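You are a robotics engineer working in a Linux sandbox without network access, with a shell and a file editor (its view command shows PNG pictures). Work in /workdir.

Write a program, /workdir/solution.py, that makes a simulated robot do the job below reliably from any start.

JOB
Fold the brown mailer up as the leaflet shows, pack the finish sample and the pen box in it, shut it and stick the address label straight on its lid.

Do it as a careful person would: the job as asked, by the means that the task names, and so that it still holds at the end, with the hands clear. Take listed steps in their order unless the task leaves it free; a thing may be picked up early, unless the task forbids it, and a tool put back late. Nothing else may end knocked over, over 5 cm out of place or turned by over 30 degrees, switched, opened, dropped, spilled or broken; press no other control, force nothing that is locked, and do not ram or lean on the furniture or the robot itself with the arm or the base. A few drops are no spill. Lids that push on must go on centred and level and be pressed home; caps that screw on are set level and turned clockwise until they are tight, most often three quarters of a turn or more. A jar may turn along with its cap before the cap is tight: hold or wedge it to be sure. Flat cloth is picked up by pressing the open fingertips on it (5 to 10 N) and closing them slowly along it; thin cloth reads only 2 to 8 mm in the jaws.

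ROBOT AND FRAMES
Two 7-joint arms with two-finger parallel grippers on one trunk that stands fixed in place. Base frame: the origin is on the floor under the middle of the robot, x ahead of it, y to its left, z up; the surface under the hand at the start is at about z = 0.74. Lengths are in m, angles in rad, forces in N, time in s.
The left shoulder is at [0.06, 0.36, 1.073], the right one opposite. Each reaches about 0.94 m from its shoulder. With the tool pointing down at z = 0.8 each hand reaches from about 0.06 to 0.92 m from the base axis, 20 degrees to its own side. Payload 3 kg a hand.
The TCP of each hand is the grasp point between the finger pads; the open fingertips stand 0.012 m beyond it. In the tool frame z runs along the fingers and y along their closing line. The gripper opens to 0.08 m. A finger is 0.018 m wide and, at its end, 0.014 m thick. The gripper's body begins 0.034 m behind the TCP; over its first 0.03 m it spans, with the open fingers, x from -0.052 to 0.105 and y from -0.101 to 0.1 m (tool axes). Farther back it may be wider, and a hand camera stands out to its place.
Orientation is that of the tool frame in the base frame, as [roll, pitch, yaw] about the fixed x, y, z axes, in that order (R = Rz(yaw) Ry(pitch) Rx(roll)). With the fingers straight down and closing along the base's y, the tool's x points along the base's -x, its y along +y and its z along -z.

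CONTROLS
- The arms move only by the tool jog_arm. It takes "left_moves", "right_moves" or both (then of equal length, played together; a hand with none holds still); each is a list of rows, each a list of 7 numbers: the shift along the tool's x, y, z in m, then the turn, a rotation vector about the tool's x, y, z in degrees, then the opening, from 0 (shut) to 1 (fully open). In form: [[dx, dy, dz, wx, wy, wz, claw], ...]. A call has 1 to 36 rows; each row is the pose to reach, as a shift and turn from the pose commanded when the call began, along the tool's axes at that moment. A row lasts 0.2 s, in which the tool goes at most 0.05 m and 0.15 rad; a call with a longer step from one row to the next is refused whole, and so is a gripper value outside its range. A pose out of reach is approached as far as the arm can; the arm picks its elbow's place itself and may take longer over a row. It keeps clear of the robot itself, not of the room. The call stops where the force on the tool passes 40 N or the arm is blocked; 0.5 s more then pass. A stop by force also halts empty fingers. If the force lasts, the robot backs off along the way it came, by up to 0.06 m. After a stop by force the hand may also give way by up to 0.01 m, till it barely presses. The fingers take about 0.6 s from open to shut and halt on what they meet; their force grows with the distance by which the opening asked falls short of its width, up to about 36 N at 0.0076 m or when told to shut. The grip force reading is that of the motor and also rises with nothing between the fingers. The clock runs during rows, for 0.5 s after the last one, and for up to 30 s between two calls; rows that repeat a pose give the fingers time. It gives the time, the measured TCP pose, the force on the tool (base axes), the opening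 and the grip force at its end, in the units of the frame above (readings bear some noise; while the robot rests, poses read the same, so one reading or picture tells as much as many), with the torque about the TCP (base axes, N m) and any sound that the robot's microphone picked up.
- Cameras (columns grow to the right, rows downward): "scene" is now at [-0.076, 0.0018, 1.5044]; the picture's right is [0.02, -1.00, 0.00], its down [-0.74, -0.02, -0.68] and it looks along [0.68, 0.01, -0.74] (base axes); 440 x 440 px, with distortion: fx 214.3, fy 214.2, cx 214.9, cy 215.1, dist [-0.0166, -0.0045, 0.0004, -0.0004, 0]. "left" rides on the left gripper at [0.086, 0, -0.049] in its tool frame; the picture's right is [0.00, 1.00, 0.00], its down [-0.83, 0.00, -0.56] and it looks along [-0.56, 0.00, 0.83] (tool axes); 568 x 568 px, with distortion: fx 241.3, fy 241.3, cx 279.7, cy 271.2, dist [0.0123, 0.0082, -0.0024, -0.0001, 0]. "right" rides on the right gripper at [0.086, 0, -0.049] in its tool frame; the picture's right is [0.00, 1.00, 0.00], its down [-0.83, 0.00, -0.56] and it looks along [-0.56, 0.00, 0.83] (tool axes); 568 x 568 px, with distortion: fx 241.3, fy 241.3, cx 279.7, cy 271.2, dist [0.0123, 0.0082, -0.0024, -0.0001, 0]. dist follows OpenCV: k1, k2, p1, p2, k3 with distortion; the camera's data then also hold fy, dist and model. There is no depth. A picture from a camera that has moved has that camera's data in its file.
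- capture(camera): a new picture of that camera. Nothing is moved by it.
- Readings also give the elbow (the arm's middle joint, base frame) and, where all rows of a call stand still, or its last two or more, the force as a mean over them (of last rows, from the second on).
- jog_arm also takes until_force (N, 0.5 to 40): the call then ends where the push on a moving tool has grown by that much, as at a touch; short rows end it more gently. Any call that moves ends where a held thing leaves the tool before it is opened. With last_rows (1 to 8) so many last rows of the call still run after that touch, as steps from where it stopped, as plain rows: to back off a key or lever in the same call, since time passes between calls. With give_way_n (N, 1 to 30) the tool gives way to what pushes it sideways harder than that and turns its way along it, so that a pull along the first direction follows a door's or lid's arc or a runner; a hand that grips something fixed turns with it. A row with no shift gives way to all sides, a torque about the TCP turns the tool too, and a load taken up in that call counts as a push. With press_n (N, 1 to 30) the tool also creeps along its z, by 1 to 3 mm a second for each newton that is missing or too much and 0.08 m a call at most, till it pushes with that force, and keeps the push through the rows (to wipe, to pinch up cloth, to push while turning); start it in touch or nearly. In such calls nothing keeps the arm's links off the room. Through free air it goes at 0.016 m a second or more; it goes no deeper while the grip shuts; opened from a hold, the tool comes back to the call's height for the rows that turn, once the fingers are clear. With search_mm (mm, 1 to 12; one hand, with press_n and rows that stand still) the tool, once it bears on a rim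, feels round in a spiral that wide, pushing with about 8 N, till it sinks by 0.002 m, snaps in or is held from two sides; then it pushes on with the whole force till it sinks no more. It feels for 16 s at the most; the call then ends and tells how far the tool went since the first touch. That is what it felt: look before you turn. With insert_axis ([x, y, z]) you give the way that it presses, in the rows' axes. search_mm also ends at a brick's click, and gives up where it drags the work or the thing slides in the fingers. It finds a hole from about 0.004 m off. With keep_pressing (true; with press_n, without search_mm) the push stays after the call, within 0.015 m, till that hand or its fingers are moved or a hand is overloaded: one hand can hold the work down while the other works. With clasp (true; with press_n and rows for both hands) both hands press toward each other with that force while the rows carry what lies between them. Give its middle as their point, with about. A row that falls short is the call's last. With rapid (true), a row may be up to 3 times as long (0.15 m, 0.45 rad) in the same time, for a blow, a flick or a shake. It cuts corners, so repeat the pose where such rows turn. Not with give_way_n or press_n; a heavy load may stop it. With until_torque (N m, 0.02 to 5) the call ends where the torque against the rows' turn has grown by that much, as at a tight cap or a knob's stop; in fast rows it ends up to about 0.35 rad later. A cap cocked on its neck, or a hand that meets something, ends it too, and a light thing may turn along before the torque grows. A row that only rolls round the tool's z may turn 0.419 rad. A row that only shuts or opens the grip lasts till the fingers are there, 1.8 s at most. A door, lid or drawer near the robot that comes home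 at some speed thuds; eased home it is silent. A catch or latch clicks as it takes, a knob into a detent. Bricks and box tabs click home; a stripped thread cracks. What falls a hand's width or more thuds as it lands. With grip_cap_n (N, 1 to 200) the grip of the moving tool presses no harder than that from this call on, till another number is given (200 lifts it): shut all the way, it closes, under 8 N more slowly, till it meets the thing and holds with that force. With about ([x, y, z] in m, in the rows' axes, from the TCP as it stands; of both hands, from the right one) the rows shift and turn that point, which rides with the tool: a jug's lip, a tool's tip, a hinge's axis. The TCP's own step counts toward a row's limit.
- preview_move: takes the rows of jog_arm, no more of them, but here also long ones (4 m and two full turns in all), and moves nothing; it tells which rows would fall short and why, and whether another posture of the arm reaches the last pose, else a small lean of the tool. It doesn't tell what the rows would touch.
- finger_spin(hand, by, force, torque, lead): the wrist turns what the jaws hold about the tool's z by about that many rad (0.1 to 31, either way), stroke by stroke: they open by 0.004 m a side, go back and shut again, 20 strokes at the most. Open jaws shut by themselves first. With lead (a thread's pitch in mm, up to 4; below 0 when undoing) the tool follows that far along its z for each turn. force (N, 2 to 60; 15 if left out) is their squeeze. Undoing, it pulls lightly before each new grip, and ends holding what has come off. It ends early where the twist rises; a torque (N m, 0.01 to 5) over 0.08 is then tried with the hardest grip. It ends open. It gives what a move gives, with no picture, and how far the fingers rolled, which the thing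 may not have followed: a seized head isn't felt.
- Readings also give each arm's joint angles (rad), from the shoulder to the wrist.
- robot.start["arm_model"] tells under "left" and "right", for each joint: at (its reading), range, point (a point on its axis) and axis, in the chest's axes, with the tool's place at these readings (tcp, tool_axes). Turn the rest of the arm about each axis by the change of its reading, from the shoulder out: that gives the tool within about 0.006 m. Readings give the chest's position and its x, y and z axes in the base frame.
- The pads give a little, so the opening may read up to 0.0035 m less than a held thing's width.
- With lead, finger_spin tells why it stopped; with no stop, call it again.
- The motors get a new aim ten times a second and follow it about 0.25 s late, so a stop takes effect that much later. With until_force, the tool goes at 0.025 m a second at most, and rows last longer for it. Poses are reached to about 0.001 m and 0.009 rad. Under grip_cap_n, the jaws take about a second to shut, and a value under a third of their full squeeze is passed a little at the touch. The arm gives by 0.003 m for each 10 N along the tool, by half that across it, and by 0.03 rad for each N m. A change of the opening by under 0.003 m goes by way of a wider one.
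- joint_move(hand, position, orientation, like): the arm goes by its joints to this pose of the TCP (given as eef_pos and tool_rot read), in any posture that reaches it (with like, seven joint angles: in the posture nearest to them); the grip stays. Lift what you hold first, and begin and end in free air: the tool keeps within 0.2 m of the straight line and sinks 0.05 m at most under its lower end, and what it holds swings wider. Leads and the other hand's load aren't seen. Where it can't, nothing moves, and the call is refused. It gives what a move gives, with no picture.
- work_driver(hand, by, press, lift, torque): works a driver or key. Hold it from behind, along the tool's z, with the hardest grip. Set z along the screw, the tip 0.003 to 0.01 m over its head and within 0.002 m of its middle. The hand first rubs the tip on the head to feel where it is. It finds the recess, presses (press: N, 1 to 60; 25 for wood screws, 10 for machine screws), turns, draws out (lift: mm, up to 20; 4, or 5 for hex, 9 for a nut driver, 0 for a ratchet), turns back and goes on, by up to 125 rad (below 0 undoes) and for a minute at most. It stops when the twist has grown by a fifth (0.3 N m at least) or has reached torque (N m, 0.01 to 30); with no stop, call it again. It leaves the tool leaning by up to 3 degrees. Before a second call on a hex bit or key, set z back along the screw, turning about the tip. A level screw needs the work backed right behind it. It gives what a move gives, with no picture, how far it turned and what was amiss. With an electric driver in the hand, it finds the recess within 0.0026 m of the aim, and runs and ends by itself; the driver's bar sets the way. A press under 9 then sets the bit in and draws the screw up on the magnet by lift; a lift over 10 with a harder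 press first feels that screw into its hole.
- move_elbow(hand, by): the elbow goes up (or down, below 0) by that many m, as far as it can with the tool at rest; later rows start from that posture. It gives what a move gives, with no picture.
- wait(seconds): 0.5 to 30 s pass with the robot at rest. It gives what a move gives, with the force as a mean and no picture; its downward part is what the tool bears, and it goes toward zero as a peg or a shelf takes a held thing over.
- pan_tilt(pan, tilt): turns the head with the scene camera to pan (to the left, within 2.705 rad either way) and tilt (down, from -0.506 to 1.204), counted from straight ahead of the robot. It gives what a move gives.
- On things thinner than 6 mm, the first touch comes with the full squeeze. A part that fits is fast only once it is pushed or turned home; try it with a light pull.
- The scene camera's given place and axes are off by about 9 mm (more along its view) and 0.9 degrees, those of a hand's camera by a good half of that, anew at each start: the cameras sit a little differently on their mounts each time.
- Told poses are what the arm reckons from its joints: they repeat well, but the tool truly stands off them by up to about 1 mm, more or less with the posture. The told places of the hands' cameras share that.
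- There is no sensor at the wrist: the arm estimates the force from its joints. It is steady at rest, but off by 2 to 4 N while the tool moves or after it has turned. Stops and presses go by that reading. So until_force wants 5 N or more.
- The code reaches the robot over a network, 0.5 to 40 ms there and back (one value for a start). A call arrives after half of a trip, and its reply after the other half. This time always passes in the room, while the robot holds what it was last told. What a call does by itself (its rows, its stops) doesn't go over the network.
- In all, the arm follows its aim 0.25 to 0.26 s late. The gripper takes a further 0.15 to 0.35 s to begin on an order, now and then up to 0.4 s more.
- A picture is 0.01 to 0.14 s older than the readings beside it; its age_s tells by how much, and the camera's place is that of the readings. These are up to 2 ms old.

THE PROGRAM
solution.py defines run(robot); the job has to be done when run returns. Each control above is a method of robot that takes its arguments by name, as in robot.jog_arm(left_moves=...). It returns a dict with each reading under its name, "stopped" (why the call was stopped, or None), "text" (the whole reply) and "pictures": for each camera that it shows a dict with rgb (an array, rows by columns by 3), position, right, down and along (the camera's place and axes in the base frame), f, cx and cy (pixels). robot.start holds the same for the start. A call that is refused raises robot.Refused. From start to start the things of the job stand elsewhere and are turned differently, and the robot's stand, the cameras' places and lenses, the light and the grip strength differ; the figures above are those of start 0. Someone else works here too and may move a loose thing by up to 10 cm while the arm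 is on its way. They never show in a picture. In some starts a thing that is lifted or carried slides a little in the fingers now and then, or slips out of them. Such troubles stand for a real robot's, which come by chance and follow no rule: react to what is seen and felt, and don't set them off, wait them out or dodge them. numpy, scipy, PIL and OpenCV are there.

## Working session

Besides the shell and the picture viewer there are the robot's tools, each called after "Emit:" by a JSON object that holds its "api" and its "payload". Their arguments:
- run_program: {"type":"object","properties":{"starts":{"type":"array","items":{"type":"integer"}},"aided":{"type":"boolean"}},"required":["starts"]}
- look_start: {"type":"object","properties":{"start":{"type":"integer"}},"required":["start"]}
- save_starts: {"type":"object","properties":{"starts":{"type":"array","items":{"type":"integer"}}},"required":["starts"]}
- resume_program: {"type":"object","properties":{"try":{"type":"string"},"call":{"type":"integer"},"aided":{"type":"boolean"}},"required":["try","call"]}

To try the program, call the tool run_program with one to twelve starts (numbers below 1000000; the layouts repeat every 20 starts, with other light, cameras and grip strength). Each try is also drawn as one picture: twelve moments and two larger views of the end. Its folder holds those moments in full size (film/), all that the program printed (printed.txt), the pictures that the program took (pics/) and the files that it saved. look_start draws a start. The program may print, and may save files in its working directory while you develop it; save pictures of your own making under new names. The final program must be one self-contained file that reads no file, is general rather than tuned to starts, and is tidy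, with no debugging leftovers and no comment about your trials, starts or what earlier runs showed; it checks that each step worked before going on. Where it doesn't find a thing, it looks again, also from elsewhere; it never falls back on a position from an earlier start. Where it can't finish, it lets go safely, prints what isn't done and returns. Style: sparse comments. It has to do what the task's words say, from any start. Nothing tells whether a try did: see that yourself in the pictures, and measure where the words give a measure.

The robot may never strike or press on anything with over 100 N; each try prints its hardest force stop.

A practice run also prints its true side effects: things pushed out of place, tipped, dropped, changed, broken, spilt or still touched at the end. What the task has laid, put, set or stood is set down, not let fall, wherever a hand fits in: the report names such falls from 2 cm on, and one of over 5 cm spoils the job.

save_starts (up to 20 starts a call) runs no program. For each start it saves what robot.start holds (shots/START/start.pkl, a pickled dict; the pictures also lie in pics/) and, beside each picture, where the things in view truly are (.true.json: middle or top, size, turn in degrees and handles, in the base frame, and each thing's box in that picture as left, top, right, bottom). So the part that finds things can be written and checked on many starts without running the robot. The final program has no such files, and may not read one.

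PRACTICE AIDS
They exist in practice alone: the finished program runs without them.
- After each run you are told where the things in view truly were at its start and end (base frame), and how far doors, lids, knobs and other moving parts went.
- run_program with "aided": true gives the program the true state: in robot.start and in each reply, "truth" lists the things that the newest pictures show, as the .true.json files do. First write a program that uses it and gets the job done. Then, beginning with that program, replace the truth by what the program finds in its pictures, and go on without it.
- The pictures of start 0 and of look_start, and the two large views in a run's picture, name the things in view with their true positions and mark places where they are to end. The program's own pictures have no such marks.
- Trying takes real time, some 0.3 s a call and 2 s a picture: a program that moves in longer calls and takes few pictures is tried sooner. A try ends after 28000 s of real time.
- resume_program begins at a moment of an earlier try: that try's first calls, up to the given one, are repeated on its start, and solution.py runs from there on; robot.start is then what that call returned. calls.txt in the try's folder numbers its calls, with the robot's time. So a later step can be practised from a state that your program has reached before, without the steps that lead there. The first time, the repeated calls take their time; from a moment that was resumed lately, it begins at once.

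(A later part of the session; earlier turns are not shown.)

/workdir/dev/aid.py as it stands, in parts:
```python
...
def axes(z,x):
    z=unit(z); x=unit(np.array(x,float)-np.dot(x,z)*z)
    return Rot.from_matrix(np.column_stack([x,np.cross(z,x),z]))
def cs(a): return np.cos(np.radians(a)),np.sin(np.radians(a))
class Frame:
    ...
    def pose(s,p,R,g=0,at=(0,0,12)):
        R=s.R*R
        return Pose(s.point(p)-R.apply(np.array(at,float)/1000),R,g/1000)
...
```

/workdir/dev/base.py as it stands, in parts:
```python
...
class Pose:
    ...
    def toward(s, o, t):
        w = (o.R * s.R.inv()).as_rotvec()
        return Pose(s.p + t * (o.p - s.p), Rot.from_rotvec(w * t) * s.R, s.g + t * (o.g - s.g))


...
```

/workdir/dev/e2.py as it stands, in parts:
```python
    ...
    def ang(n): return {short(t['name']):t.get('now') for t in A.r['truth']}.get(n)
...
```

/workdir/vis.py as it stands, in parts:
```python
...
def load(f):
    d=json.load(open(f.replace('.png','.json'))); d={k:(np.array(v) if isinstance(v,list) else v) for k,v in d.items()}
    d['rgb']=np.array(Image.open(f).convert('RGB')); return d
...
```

Emit:
{"api": "run_program", "payload": {"starts": [0,8], "aided": true}}

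```text
start 0: the program ran to its end; ended at 13 s after 11 calls; force stops 1, the hardest at 44 N; side effects: parcel is still touched; picture: runs/010_start0/film.png
truly, at the start (base frame, m): brown mailer middle [0.529, 0.032, 0.741], turned -169.0 degrees; finish sample middle [0.499, 0.256, 0.748], turned -172.0 degrees; brown mailer inside top [0.53, 0.028, 0.743], turned -169.0 degrees; pen box middle [0.533, 0.404, 0.748], turned 164.0 degrees; address label middle [0.674, -0.309, 0.815], turned -107.0 degrees; brown mailer tuck flap middle [0.576, -0.199, 0.741], turned to -0.0 degrees (shut 90.0, open 0.0); brown mailer lid middle [0.561, -0.125, 0.741], turned to -0.0 degrees (shut 90.0, open 0.0); brown mailer right lid wing middle [0.47, -0.144, 0.741], turned to 0.0 degrees (shut 90.0, open 0.0); brown mailer left lid wing middle [0.653, -0.106, 0.741], turned to 0.0 degrees (shut 90.0, open 0.0); brown mailer back wall middle [0.546, -0.047, 0.741], turned to -0.0 degrees (shut 90.0, open 0.0); brown mailer right back ear middle [0.445, -0.066, 0.741], turned to 0.0 degrees (shut 90.0, open 0.0); label feeder middle [0.715, -0.322, 0.777], turned -107.0 degrees; brown mailer left back ear middle [0.646, -0.025, 0.741], turned to 0.0 degrees (shut 90.0, open 0.0); brown mailer right outer wall middle [0.419, 0.01, 0.741], turned to -0.0 degrees (shut 90.0, open 0.0); brown mailer right wall top middle [0.386, 0.003, 0.741], turned to -0.0 degrees (shut 90.0, open 0.0); brown mailer left outer wall middle [0.64, 0.055, 0.741], turned to -0.0 degrees (shut 90.0, open 0.0)
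truly, at the end (base frame, m): brown mailer middle [0.53, 0.032, 0.741], turned -169.0 degrees; finish sample middle [0.499, 0.256, 0.748], turned -172.0 degrees; brown mailer inside top [0.531, 0.028, 0.743], turned -169.0 degrees; pen box middle [0.533, 0.404, 0.748], turned 164.0 degrees; brown mailer right inner wall middle [0.356, -0.002, 0.742], turned to -1.0 degrees (shut 90.0, open 0.0); brown mailer right wall top middle [0.387, 0.004, 0.742], turned to -0.8 degrees (shut 90.0, open 0.0); brown mailer left outer wall middle [0.641, 0.054, 0.742], turned to 0.0 degrees (shut 90.0, open 0.0); brown mailer front wall middle [0.515, 0.111, 0.742], turned to 0.6 degrees (shut 90.0, open 0.0); brown mailer back wall middle [0.546, -0.048, 0.741], turned to -0.0 degrees (shut 90.0, open 0.0); brown mailer right outer wall middle [0.419, 0.01, 0.742], turned to 0.8 degrees (shut 90.0, open 0.0); brown mailer left back ear middle [0.646, -0.026, 0.742], turned to 0.0 degrees (shut 90.0, open 0.0); brown mailer left front ear middle [0.616, 0.13, 0.742], turned to 0.1 degrees (shut 90.0, open 0.0); brown mailer left wall top middle [0.673, 0.06, 0.742], turned to -0.0 degrees (shut 90.0, open 0.0); brown mailer right back ear middle [0.445, -0.066, 0.741], turned to 0.0 degrees (shut 90.0, open 0.0); brown mailer left inner wall middle [0.705, 0.066, 0.742], turned to -0.0 degrees (shut 90.0, open 0.0); brown mailer right front ear middle [0.415, 0.091, 0.742], turned to 0.0 degrees (shut 90.0, open 0.0)
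truly, parts that move: brown mailer tuck flap turns from 90 (shut) to 0 (open) degrees: -0 at the start, -0 to -0 on the way, -0 at the end; brown mailer lid turns from 90 (shut) to 0 (open) degrees: -0 at the start, -0 to -0 on the way, -0 at the end; brown mailer right lid wing turns from 90 (shut) to 0 (open) degrees: 0 at the start, 0 to 0 on the way, 0 at the end; brown mailer left lid wing turns from 90 (shut) to 0 (open) degrees: 0 at the start, 0 to 0 on the way, 0 at the end; brown mailer back wall turns from 90 (shut) to 0 (open) degrees: -0 at the start, -0 to -0 on the way, -0 at the end; brown mailer right back ear turns from 90 (shut) to 0 (open) degrees: 0 at the start, 0 to 0 on the way, 0 at the end; brown mailer left back ear turns from 90 (shut) to 0 (open) degrees: 0 at the start, 0 to 0 on the way, 0 at the end; brown mailer right outer wall turns from 90 (shut) to 0 (open) degrees: -0 at the start, -0 to 1.5 on the way, 0.8 at the end
down t=5/787 M(-1 0 1) -1/0  l(2 -5 14) r(-1 1 -1)
0 t=8/794 M(-1 0 1) -1/0 RIW=-1 l(3 -3 13) r(1 2 8)
-3 t=9/795 M(-1 0 1) -1/0 RIW=-1 ROW=1 RWT=-1 l(3 -3 13) r(3 4 17)
-6 t=10/797 M(-1 0 1) -1/0 RIW=-2 ROW=1 RWT=-1 l(3 -2 13) r(5 5 22)
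-10 t=11/798 M(-1 0 2) -1/0 RIW=-3 ROW=2 RWT=-2 l(3 -2 13) r(7 8 33)
STOP 11.6 stopped in row 2 (right hand): the force on the tool passed its limit at 44 N (the readings are from after the stop); the commanded pose is now the measured one
-15 t=12/800 M(-1 0 2) -1/0 FW=1 RIW=-1 ROW=1 RWT=-1 l(-1 -2 3) r(-1 2 9)
10 t=13/802 M(-1 0 1) -1/0 FW=1 RIW=-1 ROW=1 RWT=-1 l(-1 -1 0) r(-1 1 -1)

start 8: the program ran to its end; ended at 107 s after 34 calls; force stops 1, the hardest at 40 N; side effects: parcel lid is still touched; picture: runs/010_start8/film.png
truly, at the start (base frame, m): brown mailer middle [0.437, 0.114, 0.741], turned -88.0 degrees; finish sample middle [0.316, 0.323, 0.748], turned -167.0 degrees; brown mailer inside top [0.441, 0.114, 0.743], turned -88.0 degrees; pen box middle [0.512, 0.422, 0.748], turned 5.0 degrees; address label middle [0.455, -0.362, 0.815], turned -57.0 degrees; brown mailer left inner wall middle [0.431, 0.292, 0.741], turned to -0.0 degrees (shut 90.0, open 0.0); brown mailer left wall top middle [0.432, 0.26, 0.741], turned to -0.0 degrees (shut 90.0, open 0.0); brown mailer right inner wall middle [0.442, -0.064, 0.741], turned to -0.0 degrees (shut 90.0, open 0.0); brown mailer left outer wall middle [0.433, 0.227, 0.741], turned to -0.0 degrees (shut 90.0, open 0.0); brown mailer right wall top middle [0.441, -0.032, 0.741], turned to -0.0 degrees (shut 90.0, open 0.0); brown mailer right outer wall middle [0.44, 0.001, 0.741], turned to -0.0 degrees (shut 90.0, open 0.0); brown mailer left front ear middle [0.354, 0.214, 0.741], turned to -0.0 degrees (shut 90.0, open 0.0); brown mailer left back ear middle [0.513, 0.219, 0.741], turned to 0.0 degrees (shut 90.0, open 0.0); brown mailer right back ear middle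 [0.52, 0.014, 0.741], turned to 0.0 degrees (shut 90.0, open 0.0); brown mailer right front ear middle [0.361, 0.009, 0.741], turned to -0.0 degrees (shut 90.0, open 0.0); brown mailer right lid wing middle [0.6, 0.025, 0.741], turned to 0.0 degrees (shut 90.0, open 0.0)
truly, at the end (base frame, m): brown mailer middle [0.435, 0.131, 0.742], turned -85.0 degrees; finish sample middle [0.316, 0.323, 0.748], turned -167.0 degrees; brown mailer inside top [0.439, 0.131, 0.743], turned -85.0 degrees; pen box middle [0.512, 0.422, 0.748], turned 5.0 degrees; address label middle [0.455, -0.362, 0.815], turned -57.0 degrees; brown mailer lid middle [0.595, 0.144, 0.741], turned to 0.0 degrees (shut 90.0, open 0.0); brown mailer right lid wing middle [0.603, 0.053, 0.751], turned to 26.8 degrees (shut 90.0, open 0.0); brown mailer left lid wing middle [0.587, 0.237, 0.742], turned to 0.6 degrees (shut 90.0, open 0.0); brown mailer tuck flap middle [0.67, 0.151, 0.742], turned to 0.2 degrees (shut 90.0, open 0.0); brown mailer back wall middle [0.516, 0.138, 0.742], turned to -0.0 degrees (shut 90.0, open 0.0); brown mailer right back ear middle [0.523, 0.035, 0.742], turned to 0.1 degrees (shut 90.0, open 0.0); brown mailer left back ear middle [0.505, 0.24, 0.742], turned to 0.6 degrees (shut 90.0, open 0.0); brown mailer right wall top middle [0.447, -0.015, 0.742], turned to 0.0 degrees (shut 90.0, open 0.0); brown mailer right outer wall middle [0.444, 0.018, 0.742], turned to 0.0 degrees (shut 90.0, open 0.0); brown mailer right inner wall middle [0.45, -0.046, 0.742], turned to 0.0 degrees (shut 90.0, open 0.0); leaflet middle [0.79, -0.057, 0.873], turned -98.0 degrees
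truly, parts that move: brown mailer left inner wall turns from 90 (shut) to 0 (open) degrees: -0 at the start, -0 to -0 on the way, -0 at the end; brown mailer left wall top turns from 90 (shut) to 0 (open) degrees: -0 at the start, -0 to -0 on the way, 0 at the end; brown mailer right inner wall turns from 90 (shut) to 0 (open) degrees: -0 at the start, -0 to -0 on the way, 0 at the end; brown mailer left outer wall turns from 90 (shut) to 0 (open) degrees: -0 at the start, -0 to 0.6 on the way, 0.6 at the end; brown mailer right wall top turns from 90 (shut) to 0 (open) degrees: -0 at the start, -0 to -0 on the way, 0 at the end; brown mailer right outer wall turns from 90 (shut) to 0 (open) degrees: -0 at the start, -0.1 to -0 on the way, 0 at the end; brown mailer left front ear turns from 90 (shut) to 0 (open) degrees: -0 at the start, -0 to -0 on the way, -0 at the end; brown mailer left back ear turns from 90 (shut) to 0 (open) degrees: 0 at the start, 0 to 0.6 on the way, 0.6 at the end
down t=5/787 M(0 0 2) 0/0  l(1 -3 15) r(3 -2 -2)
push t=8/792 M(0 1 2) 0/0  l(1 -2 16) r(11 -1 1)
RLW 30 0 -0.0 [ 2.2 -2.2 -0.9] [ 2.2 -2.2 -0.9] -0.0
push t=13/799 M(-1 1 2) 0/0  l(-1 -4 17) r(11 -3 1)
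RLW 60 0 59.0 [12.6 -6.3  9.5] [12.6 -6.3  9.5] 26.2
push t=19/809 M(-1 2 2) 0/0 RLW=26 l(-2 -2 15) r(5 -1 1)
RLW 90 0 88.2 [ 6.3 -1.  -0.8] [ 6.3 -1.  -0.8] 42.8
RLW 90 0 89.1 [ 3.9 -0.3 -0.2] [ 3.9 -0.3 -0.2] 45.1
RLW 90 5 88.7 [ 5.  -0.6 -1. ] [ 5.4 -1.6 -0.6] 51.2
RLW 90 25 89.5 [ 5.9 -0.3 -0.4] [ 5.9 -0.  -0.4] 51.6
flat 2.6 19.4
STOP 73.8 stopped in row 5 (right hand): the force on the tool passed its limit at 40 N (the readings are from after the stop); the commanded pose is now the measured one
push t=74/882 M(-1 2 2) 0/0 RLW=19 l(0 1 1) r(2 -2 -1)
RLW 110 10 72.8 [ 5.4 -1.4  0.1] [ 5.7 -1.5  0. ] 34.8
RLW 110 0 34.8 [ 5.4 -1.4  0.3] [ 5.4 -1.4  0.3] 34.8
RLW 176 5 26.8 [ 4.5 -1.5  5.6] [ 3.8 -1.1  5.5] 26.8
```

```bash
cd /workdir
cat > kin.py <<'E'
import pickle,numpy as np,mujoco,cv2
from scipy.spatial.transform import Rotation as Rot
from scipy.spatial import ConvexHull
S=pickle.load(open('/workdir/shots/0/start.pkl','rb')); AM=S['arm_model']; CH=np.array([0,0,1.073])
def rv(a,t):
    K=np.array([[0,-a[2],a[1]],[a[2],0,-a[0]],[-a[1],a[0],0]]); return np.eye(3)+np.sin(t)*K+(1-np.cos(t))*K@K
class Arm:
    def __init__(s,h):
        m=AM[h]; s.h=h; s.at=np.array(m['at']); s.rng=np.array(m['range']); s.pt=np.array(m['point'])+CH
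        s.ax=np.array(m['axis']); s.ax/=np.linalg.norm(s.ax,axis=1)[:,None]; s.tcp=np.array(m['tcp'])+CH; s.R=Rot.from_matrix(np.array(m['tool_axes']).T).as_matrix()
    def fk(s,q):
        R=np.eye(3);t=np.zeros(3);P=[];A=[]
        for i in range(7):
            P.append(R@s.pt[i]+t);A.append(R@s.ax[i]); Q=rv(s.ax[i],q[i]-s.at[i]); t=t+R@(s.pt[i]-Q@s.pt[i]); R=R@Q
        return R@s.tcp+t,R@s.R,np.array(P),np.array(A)
    def ik(s,p,R,q,it=25,null=0.03):
        q=q.copy(); mid=s.rng.mean(1); half=(s.rng[:,1]-s.rng[:,0])/2
        for k in range(it):
            t,Q,P,A=s.fk(q); e=np.r_[p-t,0.3*Rot.from_matrix(R@Q.T).as_rotvec()]
            if k>2 and np.linalg.norm(e)<1e-4: break
            J=np.vstack([np.cross(A,t-P).T,0.3*A.T]); w=np.ones(7)
            for _ in range(2):
                Jw=J*w; Ji=Jw.T@np.linalg.inv(Jw@Jw.T+1e-4*np.eye(6)); d=Ji@e
                if k<2: d+=w*((np.eye(7)-Ji@Jw)@(-null*3*((q-mid)/half)**5))
                w=((q+d>=s.rng[:,0])&(q+d<=s.rng[:,1]))*w
            q=np.clip(q+d*min(1,0.3/max(abs(d).max(),1e-9)),*s.rng.T)
        return q,np.linalg.norm(e)
ARM={h:Arm(h) for h in('left','right')}
def box(x,y,z): return np.array([[a,b,c] for a in x for b in y for c in z],float)
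def cyl(r,z,n=12): return np.array([[r*np.cos(a),r*np.sin(a),c] for a in np.arange(n)*2*np.pi/n for c in z])
cam=box((-12,12),(-12,12),(-22,2))@np.array([[-.83,0,-.56],[0,1,0],[-.56,0,.83]])+[83,0,-51]
HAND={'body':np.vstack([box((-17,17),(-92,92),[-34]),box((-20,20),(-101,101),[-46]),box((-26,26),(-101,101),[-85]),box((-31,31),(-40,40),[-90]),box((-22,22),(-97,97),[-108])]),
 'sbox':box((-52,-29),(-16,16),(-85,-41)),'cam':cam,'stalk':np.vstack([box([28],(-5,5),(-98,-86)),box([82],(-5,5),(-78,-66))]),
 'l7':cyl(44,(-100,-160)),'pilot':box((-22,22),(-90,90),(-145,-108)),'l6':cyl(50,(-155,-262))}
FING={'tip':box((-8.8,8.8),(0,13.8),(-6,12)),'fin':np.vstack([box((-9,9),(8,14),[-6]),box((-10.5,10.5),(10,26),(-24,-35))])}
def mir(p): return [(-x,y) for x,y in p]
ear=[(80,54),(123,54),(127,57),(127,93),(102,107.5),(80,109)]
wing=[(72,114),(79,114.5),(92,122),(104,133),(114,146),(122.5,158),(122.5,187),(72,205)]
def rc(a,b,c,d): return [(a,c),(b,c),(b,d),(a,d)]
PAN={'B':(None,rc(-83,83,-51.5,51.5),None,None),'FW':('B',rc(-80,80,-110,-51.5),(0,-51.5),(-1,0)),'BW':('B',rc(-80,80,51.5,110.7),(0,51.5),(1,0)),
 'L':('BW',rc(-72,72,110.7,210.2),(0,110.7),(1,0)),'TF':('L',[(-68,210.2),(68,210.2),(68,244),(62,257),(49,263),(-49,263),(-62,257),(-68,244)],(0,210.2),(1,0))}
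for n,s in(('R',1),('L',-1)):
    f=(lambda p:p) if s>0 else mir
    PAN[n+'LW']=('L',f(wing),(72*s,0),(0,-s)); PAN[n+'BE']=('BW',f(ear),(80*s,0),(0,-s)); PAN[n+'FE']=('FW',f([(x,-y) for x,y in ear]),(80*s,0),(0,-s))
    PAN[n+'OW']=('B',f(rc(83.2,142.3,-53,53)),(83.2*s,0),(0,-s)); PAN[n+'WT']=(n+'OW',f(rc(142.3,149.1,-49,49)),(142.3*s,0),(0,-s))
    PAN[n+'IW']=(n+'WT',f([(149.1,-49),(206,-46),(206,46),(149.1,49)]),(149.1*s,0),(0,-s))
def panels(ang):
    T={}
    for n,(par,poly,pv,ax) in PAN.items():
        if par is None: T[n]=(np.eye(3),np.zeros(3)); continue
        R,t=T[par]; Q=rv([*ax,0],np.radians(ang.get(n,0))); p=np.array([*pv,1.5])/1000; T[n]=(R@Q,t+R@(p-Q@p))
    return T
V={n:np.array([[x,y,z] for x,y in v[1] for z in(0,3)])/1000 for n,v in PAN.items()}
def sph(r): return np.vstack([cyl(r,[0],8),cyl(r*.7,[-.7*r,.7*r],8),[[0,0,r],[0,0,-r]]])
for h in 'lr':
    for n,v in HAND.items(): V[h+'.'+n]=v/1000
    for n,v in FING.items(): V[h+'.'+n+'+']=v/1000; V[h+'.'+n+'-']=v*[1,-1,1]/1000
    V[h+'.j6']=cyl(52,(-75,75))/1000; V[h+'.fore']=np.vstack([sph(60)+[0,0,60],sph(60)+[0,0,380]])/1000
V['table']=box((0.0,1.0),(-.7,.7),(.70,.74)); V['feeder']=box((-.06,.06),(-.059,.059),(0,.075))
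V['leaflet']=np.vstack([box((-.21,.21),(-.096,.096),[0]),box((-.21,.21),[0.0],[.265])])
xml='<mujoco><asset>'+''.join(f'<mesh name="{n}" vertex="{" ".join(map(str,v.ravel()))}"/>' for n,v in V.items())+'</asset><worldbody>'+''.join(f'<body name="{n}" mocap="true"><geom name="{n}" type="mesh" mesh="{n}"/></body>' for n in V)+'</worldbody></mujoco>'
M=mujoco.MjModel.from_xml_string(xml); D=mujoco.MjData(M); ID={n:i for i,n in enumerate(V)}
HULL={n:ConvexHull(v) for n,v in V.items()}
def scene(F,ang,hands,q=None,extra={}):
    T={'table':(np.eye(3),np.zeros(3))}; FR=F.R.as_matrix()
    for n,(R,t) in panels(ang).items(): T[n]=(FR@R,FR@t+F.o)
    for n,(x,y,yaw) in extra.items(): T[n]=(rv([0,0,1],np.radians(yaw)),np.array([x,y,.74]))
    for h,P in hands.items():
        R=P.R.as_matrix()
        for n in HAND: T[h[0]+'.'+n]=(R,P.p)
        for n in FING:
            T[h[0]+'.'+n+'+']=(R,P.p+R[:,1]*P.g/2); T[h[0]+'.'+n+'-']=(R,P.p-R[:,1]*P.g/2)
        if q and h in q:
            _,_,J,A=ARM[h].fk(q[h])
            al=lambda z:Rot.align_vectors([z],[[0,0,1]])[0].as_matrix()
            T[h[0]+'.j6']=(al(A[5]),J[5]); T[h[0]+'.fore']=(al(J[3]-J[5]),J[5])
    return T
def gaps(T,lim=0.012):
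    for n,(R,t) in T.items():
        D.mocap_pos[ID[n]]=t; mujoco.mju_mat2Quat(D.mocap_quat[ID[n]],np.ascontiguousarray(R).ravel())
    mujoco.mj_kinematics(M,D); out={}
    for a in T:
        if a[1:2]!='.': continue
        for b in T:
            if b[:2]==a[:2] or (a[0]=='r' and b[:2]=='l.'): continue
            L=lim*(2.5 if b[1:2]=='.' else 1); i,j=ID[a],ID[b]
            if np.linalg.norm(D.geom_xpos[i]-D.geom_xpos[j])>M.geom_rbound[i]+M.geom_rbound[j]+L: continue
            d=mujoco.mj_geomDistance(M,D,i,j,L,None)
            if d<L-1e-6: out[a,b]=d*1000
    return out
def draw(T,c,az,el,scale=1000,size=400):
    d=-np.array([np.cos(np.radians(az))*np.cos(np.radians(el)),np.sin(np.radians(az))*np.cos(np.radians(el)),np.sin(np.radians(el))])
    r=np.array([-np.sin(np.radians(az)),np.cos(np.radians(az)),0]); B=np.array([r,np.cross(d,r),d])
    im=np.full((size,size,3),255,np.uint8); Z=np.full((size,size),1e9); Y,X=np.mgrid[:size,:size]
    for n,(R,t) in T.items():
        col=np.array({'l.':(120,160,255),'r.':(130,220,130),'ta':(200,200,200),'fe':(70,70,90),'le':(240,240,220)}.get(n[:2],(230,170,90)))
        P=(V[n]@R.T+t-c)@B.T*scale+[size/2,size/2,0]
        for f,e in zip(HULL[n].simplices,HULL[n].equations):
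            N=B@R@e[:3]
            if N[2]>-1e-3: continue
            lo=np.clip(P[f,:2].min(0).astype(int)-1,0,size); hi=np.clip(P[f,:2].max(0).astype(int)+2,0,size)
            if (hi<=lo).any(): continue
            sl=np.s_[lo[1]:hi[1],lo[0]:hi[0]]; m=np.zeros((hi-lo)[::-1],np.uint8); cv2.fillConvexPoly(m,np.round((P[f,:2]-lo)*16).astype(np.int32),1,8,4)
            z=np.clip(P[f[0],2]-(N[0]*(X[sl]-P[f[0],0])+N[1]*(Y[sl]-P[f[0],1]))/N[2],P[f,2].min(),P[f,2].max()); k=(m>0)&(z<Z[sl])
            Z[sl][k]=z[k]; im[sl][k]=col*(0.62+0.38*N@[-.4,-.6,-.69])
    return im
E
cat > t1.py <<'E'
exec(open('dev/base.py').read());exec(open('dev/aid.py').read())
from kin import *
def track(h,poses,q=None):
    q=ARM[h].at.copy() if q is None else q; t,R,_,_=ARM[h].fk(q); last=Pose(t,Rot.from_matrix(R))
    for tag,P in poses:
        for k in range(10):
            X=last.toward(P,(k+1)/10); q,e=ARM[h].ik(X.p,X.R.as_matrix(),q)
        last=P; print(h,tag,np.round(q,2),'ERR %.3f'%e if e>1e-3 else '')
    return q
F=Frame(0.43,0.12,-90)
for h,s in(('right',1),('left',-1)):
    P=[('v',F.pose([0,263,0],axes([0,0,-1],[s,0,0])))]
    for a in(55,90,120,150):
        c,n=cs(a); P.append((a,F.pose([0,51.5+175*c,175*n],axes([0,-c,-n],[s,0,0]))))
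    track(h,P)
    c,n=cs(20)
    track(h,[('a',F.pose([s*200,0,150],axes([-s*c,0,-n],[0,-1,0])))]+[((x,y),F.pose([s*x,y,38],axes([-s*c,0,-n],[0,0,1]))) for x,y in((115,66),(60,0),(115,-66))])
E
python3 t1.py
```

```text
right v [ 0.54  1.38  0.28  0.67 -0.3   1.12 -0.84] 
right 55 [ 0.48  1.21  0.4   0.65  0.01  1.79 -0.84] ERR 0.010
right 90 [ 0.53  0.46  0.35  1.85 -0.2   0.86 -0.59] 
right 120 [ 0.91  0.29  0.11  2.21 -0.99  0.57  0.28] 
right 150 [ 1.24  0.47  0.07  2.24 -1.58  1.01  1.06] 
right a [ 0.28  0.17  0.01  2.6   1.71  1.14 -1.18] 
right (115, 66) [0.3  0.66 0.13 2.18 1.84 1.05 0.29] 
right (60, 0) [0.35 0.63 0.25 2.26 2.02 0.97 0.18] 
right (115, -66) [0.27 0.54 0.27 2.51 2.05 1.04 0.04] 
left v [ 0.17  0.87  0.21  1.64 -0.26  0.66 -1.05] 
left 55 [ 0.06  0.69  0.37  1.55  0.    1.5  -1.15] 
left 90 [ 0.07  0.05  0.44  2.44 -0.03  0.66 -1.03] 
left 120 [-0.26 -0.19  0.82  2.79 -1.33  0.15  0.3 ] 
left 150 [-0.1   0.24  1.12  2.9  -2.04  1.17  1.32] 
left a [-0.12  0.21 -0.27  2.55  1.12  1.43 -1.22] 
left (115, 66) [ 0.03  0.61 -0.15  2.3   1.42  1.34  0.24] 
left (60, 0) [ 0.09  0.52 -0.08  2.5   1.56  1.26  0.13] 
left (115, -66) [ 0.01  0.48 -0.16  2.65  1.44  1.3   0.01] 
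```

```bash
cd /workdir && ls && cat dev/base.py dev/aid.py && ls dev runs
```

```text
dev
geo.py
kin.py
mont.py
pics
runs
shots
solution.py
start0
t1.py
tr.py
vis.py
import numpy as np
import cv2
from scipy.spatial.transform import Rotation as Rot

HANDS = ('left', 'right')
DOWN = Rot.from_matrix(np.diag([-1., 1., -1.]))
TABLE = 0.74


def rot(axis, deg):
    return Rot.from_euler(axis, deg, degrees=True)


class Pose:
    def __init__(s, p, R, g=0.0):
        s.p, s.R, s.g = np.array(p, float), R, g

    def shifted(s, d, g=None):
        return Pose(s.p + np.array(d, float), s.R, s.g if g is None else g)

    def up(s, h):
        return s.shifted([0, 0, h])

    def gap(s, g):
        return Pose(s.p, s.R, g)

    def toward(s, o, t):
        w = (o.R * s.R.inv()).as_rotvec()
        return Pose(s.p + t * (o.p - s.p), Rot.from_rotvec(w * t) * s.R, s.g + t * (o.g - s.g))


class Arms:
    def __init__(s, robot):
        s.robot, s.r = robot, robot.start
        s.cmd = {h: s.measured(h) for h in HANDS}

    def measured(s, h):
        return Pose(s.r[h + '_eef_pos'], Rot.from_euler('xyz', s.r[h + '_tool_rot']), s.r[h + '_finger_gap'])

    def force(s, h):
        return np.array(s.r[h + '_ft_force'])

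    def swing(s, h, P, like=None):
        kw = {} if like is None else {'like': [float(a) for a in like]}
        s.r = s.robot.joint_move(hand=h, position=P.p.tolist(), orientation=P.R.as_euler('xyz').tolist(), **kw)
        s.cmd[h] = Pose(P.p, P.R, s.cmd[h].g)

    def move(s, paths, v=0.2, w=0.7, **kw):
        paths = {h: [p] if isinstance(p, Pose) else list(p) for h, p in paths.items()}
        rows = {h: [] for h in paths}
        last = {h: s.cmd[h] for h in paths}
        for i in range(max(map(len, paths.values()))):
            nxt = {h: p[min(i, len(p) - 1)] for h, p in paths.items()}
            n = max(max(np.linalg.norm(nxt[h].p - last[h].p) / (0.2 * v),
                        (nxt[h].R * last[h].R.inv()).magnitude() / (0.2 * w)) for h in paths)
            n = max(1, int(np.ceil(n - 1e-6)))
            for h in paths:
                rows[h] += [last[h].toward(nxt[h], (k + 1) / n) for k in range(n)]
            last = nxt
        total = len(next(iter(rows.values())))
        for a in range(0, total, 36):
            args = {}
            for h in paths:
                inv = s.cmd[h].R.inv()
                args[h + '_moves'] = [[*map(float, inv.apply(P.p - s.cmd[h].p)),
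                                       *map(float, (inv * P.R).as_rotvec(degrees=True)),
                                       float(np.clip(P.g / 0.08, 0, 1))] for P in rows[h][a:a + 36]]
            s.r = s.robot.jog_arm(**args, **kw)
            for h in paths:
                s.cmd[h] = rows[h][a:a + 36][-1]
            if s.r['stopped']:
                print('STOP', s.r['time'], s.r['stopped'])
                for h in paths:
                    s.cmd[h] = s.measured(h).gap(s.cmd[h].g)
                return s.r['stopped']
        return None

    def look(s, cam):
        s.r = {**s.r, **s.robot.capture(camera=cam)}
        return s.r['pictures'][cam]
import time as _t
def unit(v):
    v=np.array(v,float); return v/np.linalg.norm(v)
def axes(z,x):
    z=unit(z); x=unit(np.array(x,float)-np.dot(x,z)*z)
    return Rot.from_matrix(np.column_stack([x,np.cross(z,x),z]))
def cs(a): return np.cos(np.radians(a)),np.sin(np.radians(a))
class Frame:
    def __init__(s,x,y,yaw):
        s.o=np.array([x,y,TABLE]); s.yaw=yaw; s.R=rot('z',yaw)
    def point(s,p): return s.o+s.R.apply(np.array(p,float)/1000)
    def pose(s,p,R,g=0,at=(0,0,12)):
        R=s.R*R
        return Pose(s.point(p)-R.apply(np.array(at,float)/1000),R,g/1000)
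def tframe(A):
    T={t['name']:t for t in A.r['truth']}
    m=T['brown mailer']; yaw=m['yaw']
    L={'tuck flap':(0,210.2),'lid':(0,110.7),'right inner wall':(149,0),'left inner wall':(-149,0)}
    flat=all(abs(t.get('now',0))<1 for t in T.values())
    if flat and 'brown mailer tuck flap' in T:
        d=np.array(T['brown mailer tuck flap']['pivot'])-m['centre']; yaw=np.degrees(np.arctan2(d[1],d[0]))-90
    return Frame(m['centre'][0],m['centre'][1],yaw)
def short(n): return ''.join(w[0] for w in n.split()[2:]).upper()
def show(A,tag,F=None,only=None):
    T={t['name']:t for t in A.r.get('truth',[])}
    s=f"{tag} t={A.r["time"]:.0f}/{_t.time()%1000:.0f}"
    if 'brown mailer' in T:
        m=T['brown mailer']
        if F is None: s+=f" M{m['centre']} {m['yaw']:.0f}/{m['tilt']}"
        else:
            d=F.R.inv().apply(np.array(m['centre'])-F.o)*1000
            s+=" M(%.0f %.0f %.0f) %.0f/%s"%(*d,(m['yaw']-F.yaw+180)%360-180,m['tilt'])
    s+=' '+' '.join(f"{short(n)}={t['now']:.0f}" for n,t in sorted(T.items()) if 'now' in t and abs(t['now'])>=0.5 and (only is None or short(n) in only))
    for h in HANDS:
        f=A.force(h) if F is None else F.R.inv().apply(A.force(h))
        s+=' %s(%.0f %.0f %.0f)'%(h[0],*f)
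    extra=[l for l in A.r['text'].split('\n') if 'sound' in l.lower() or 'click' in l.lower() or 'heard' in l.lower()]
    print(s.replace('-0 ','0 ').replace('-0)','0)'),*extra)
dev:
aid.py
base.py
e1.py
e2.py

runs:
002_start0
003_start0
004_start0
005_start1
006_start1
006_start8
007_start1
007_start8
008_start8
009_start8
010_start0
010_start8
```

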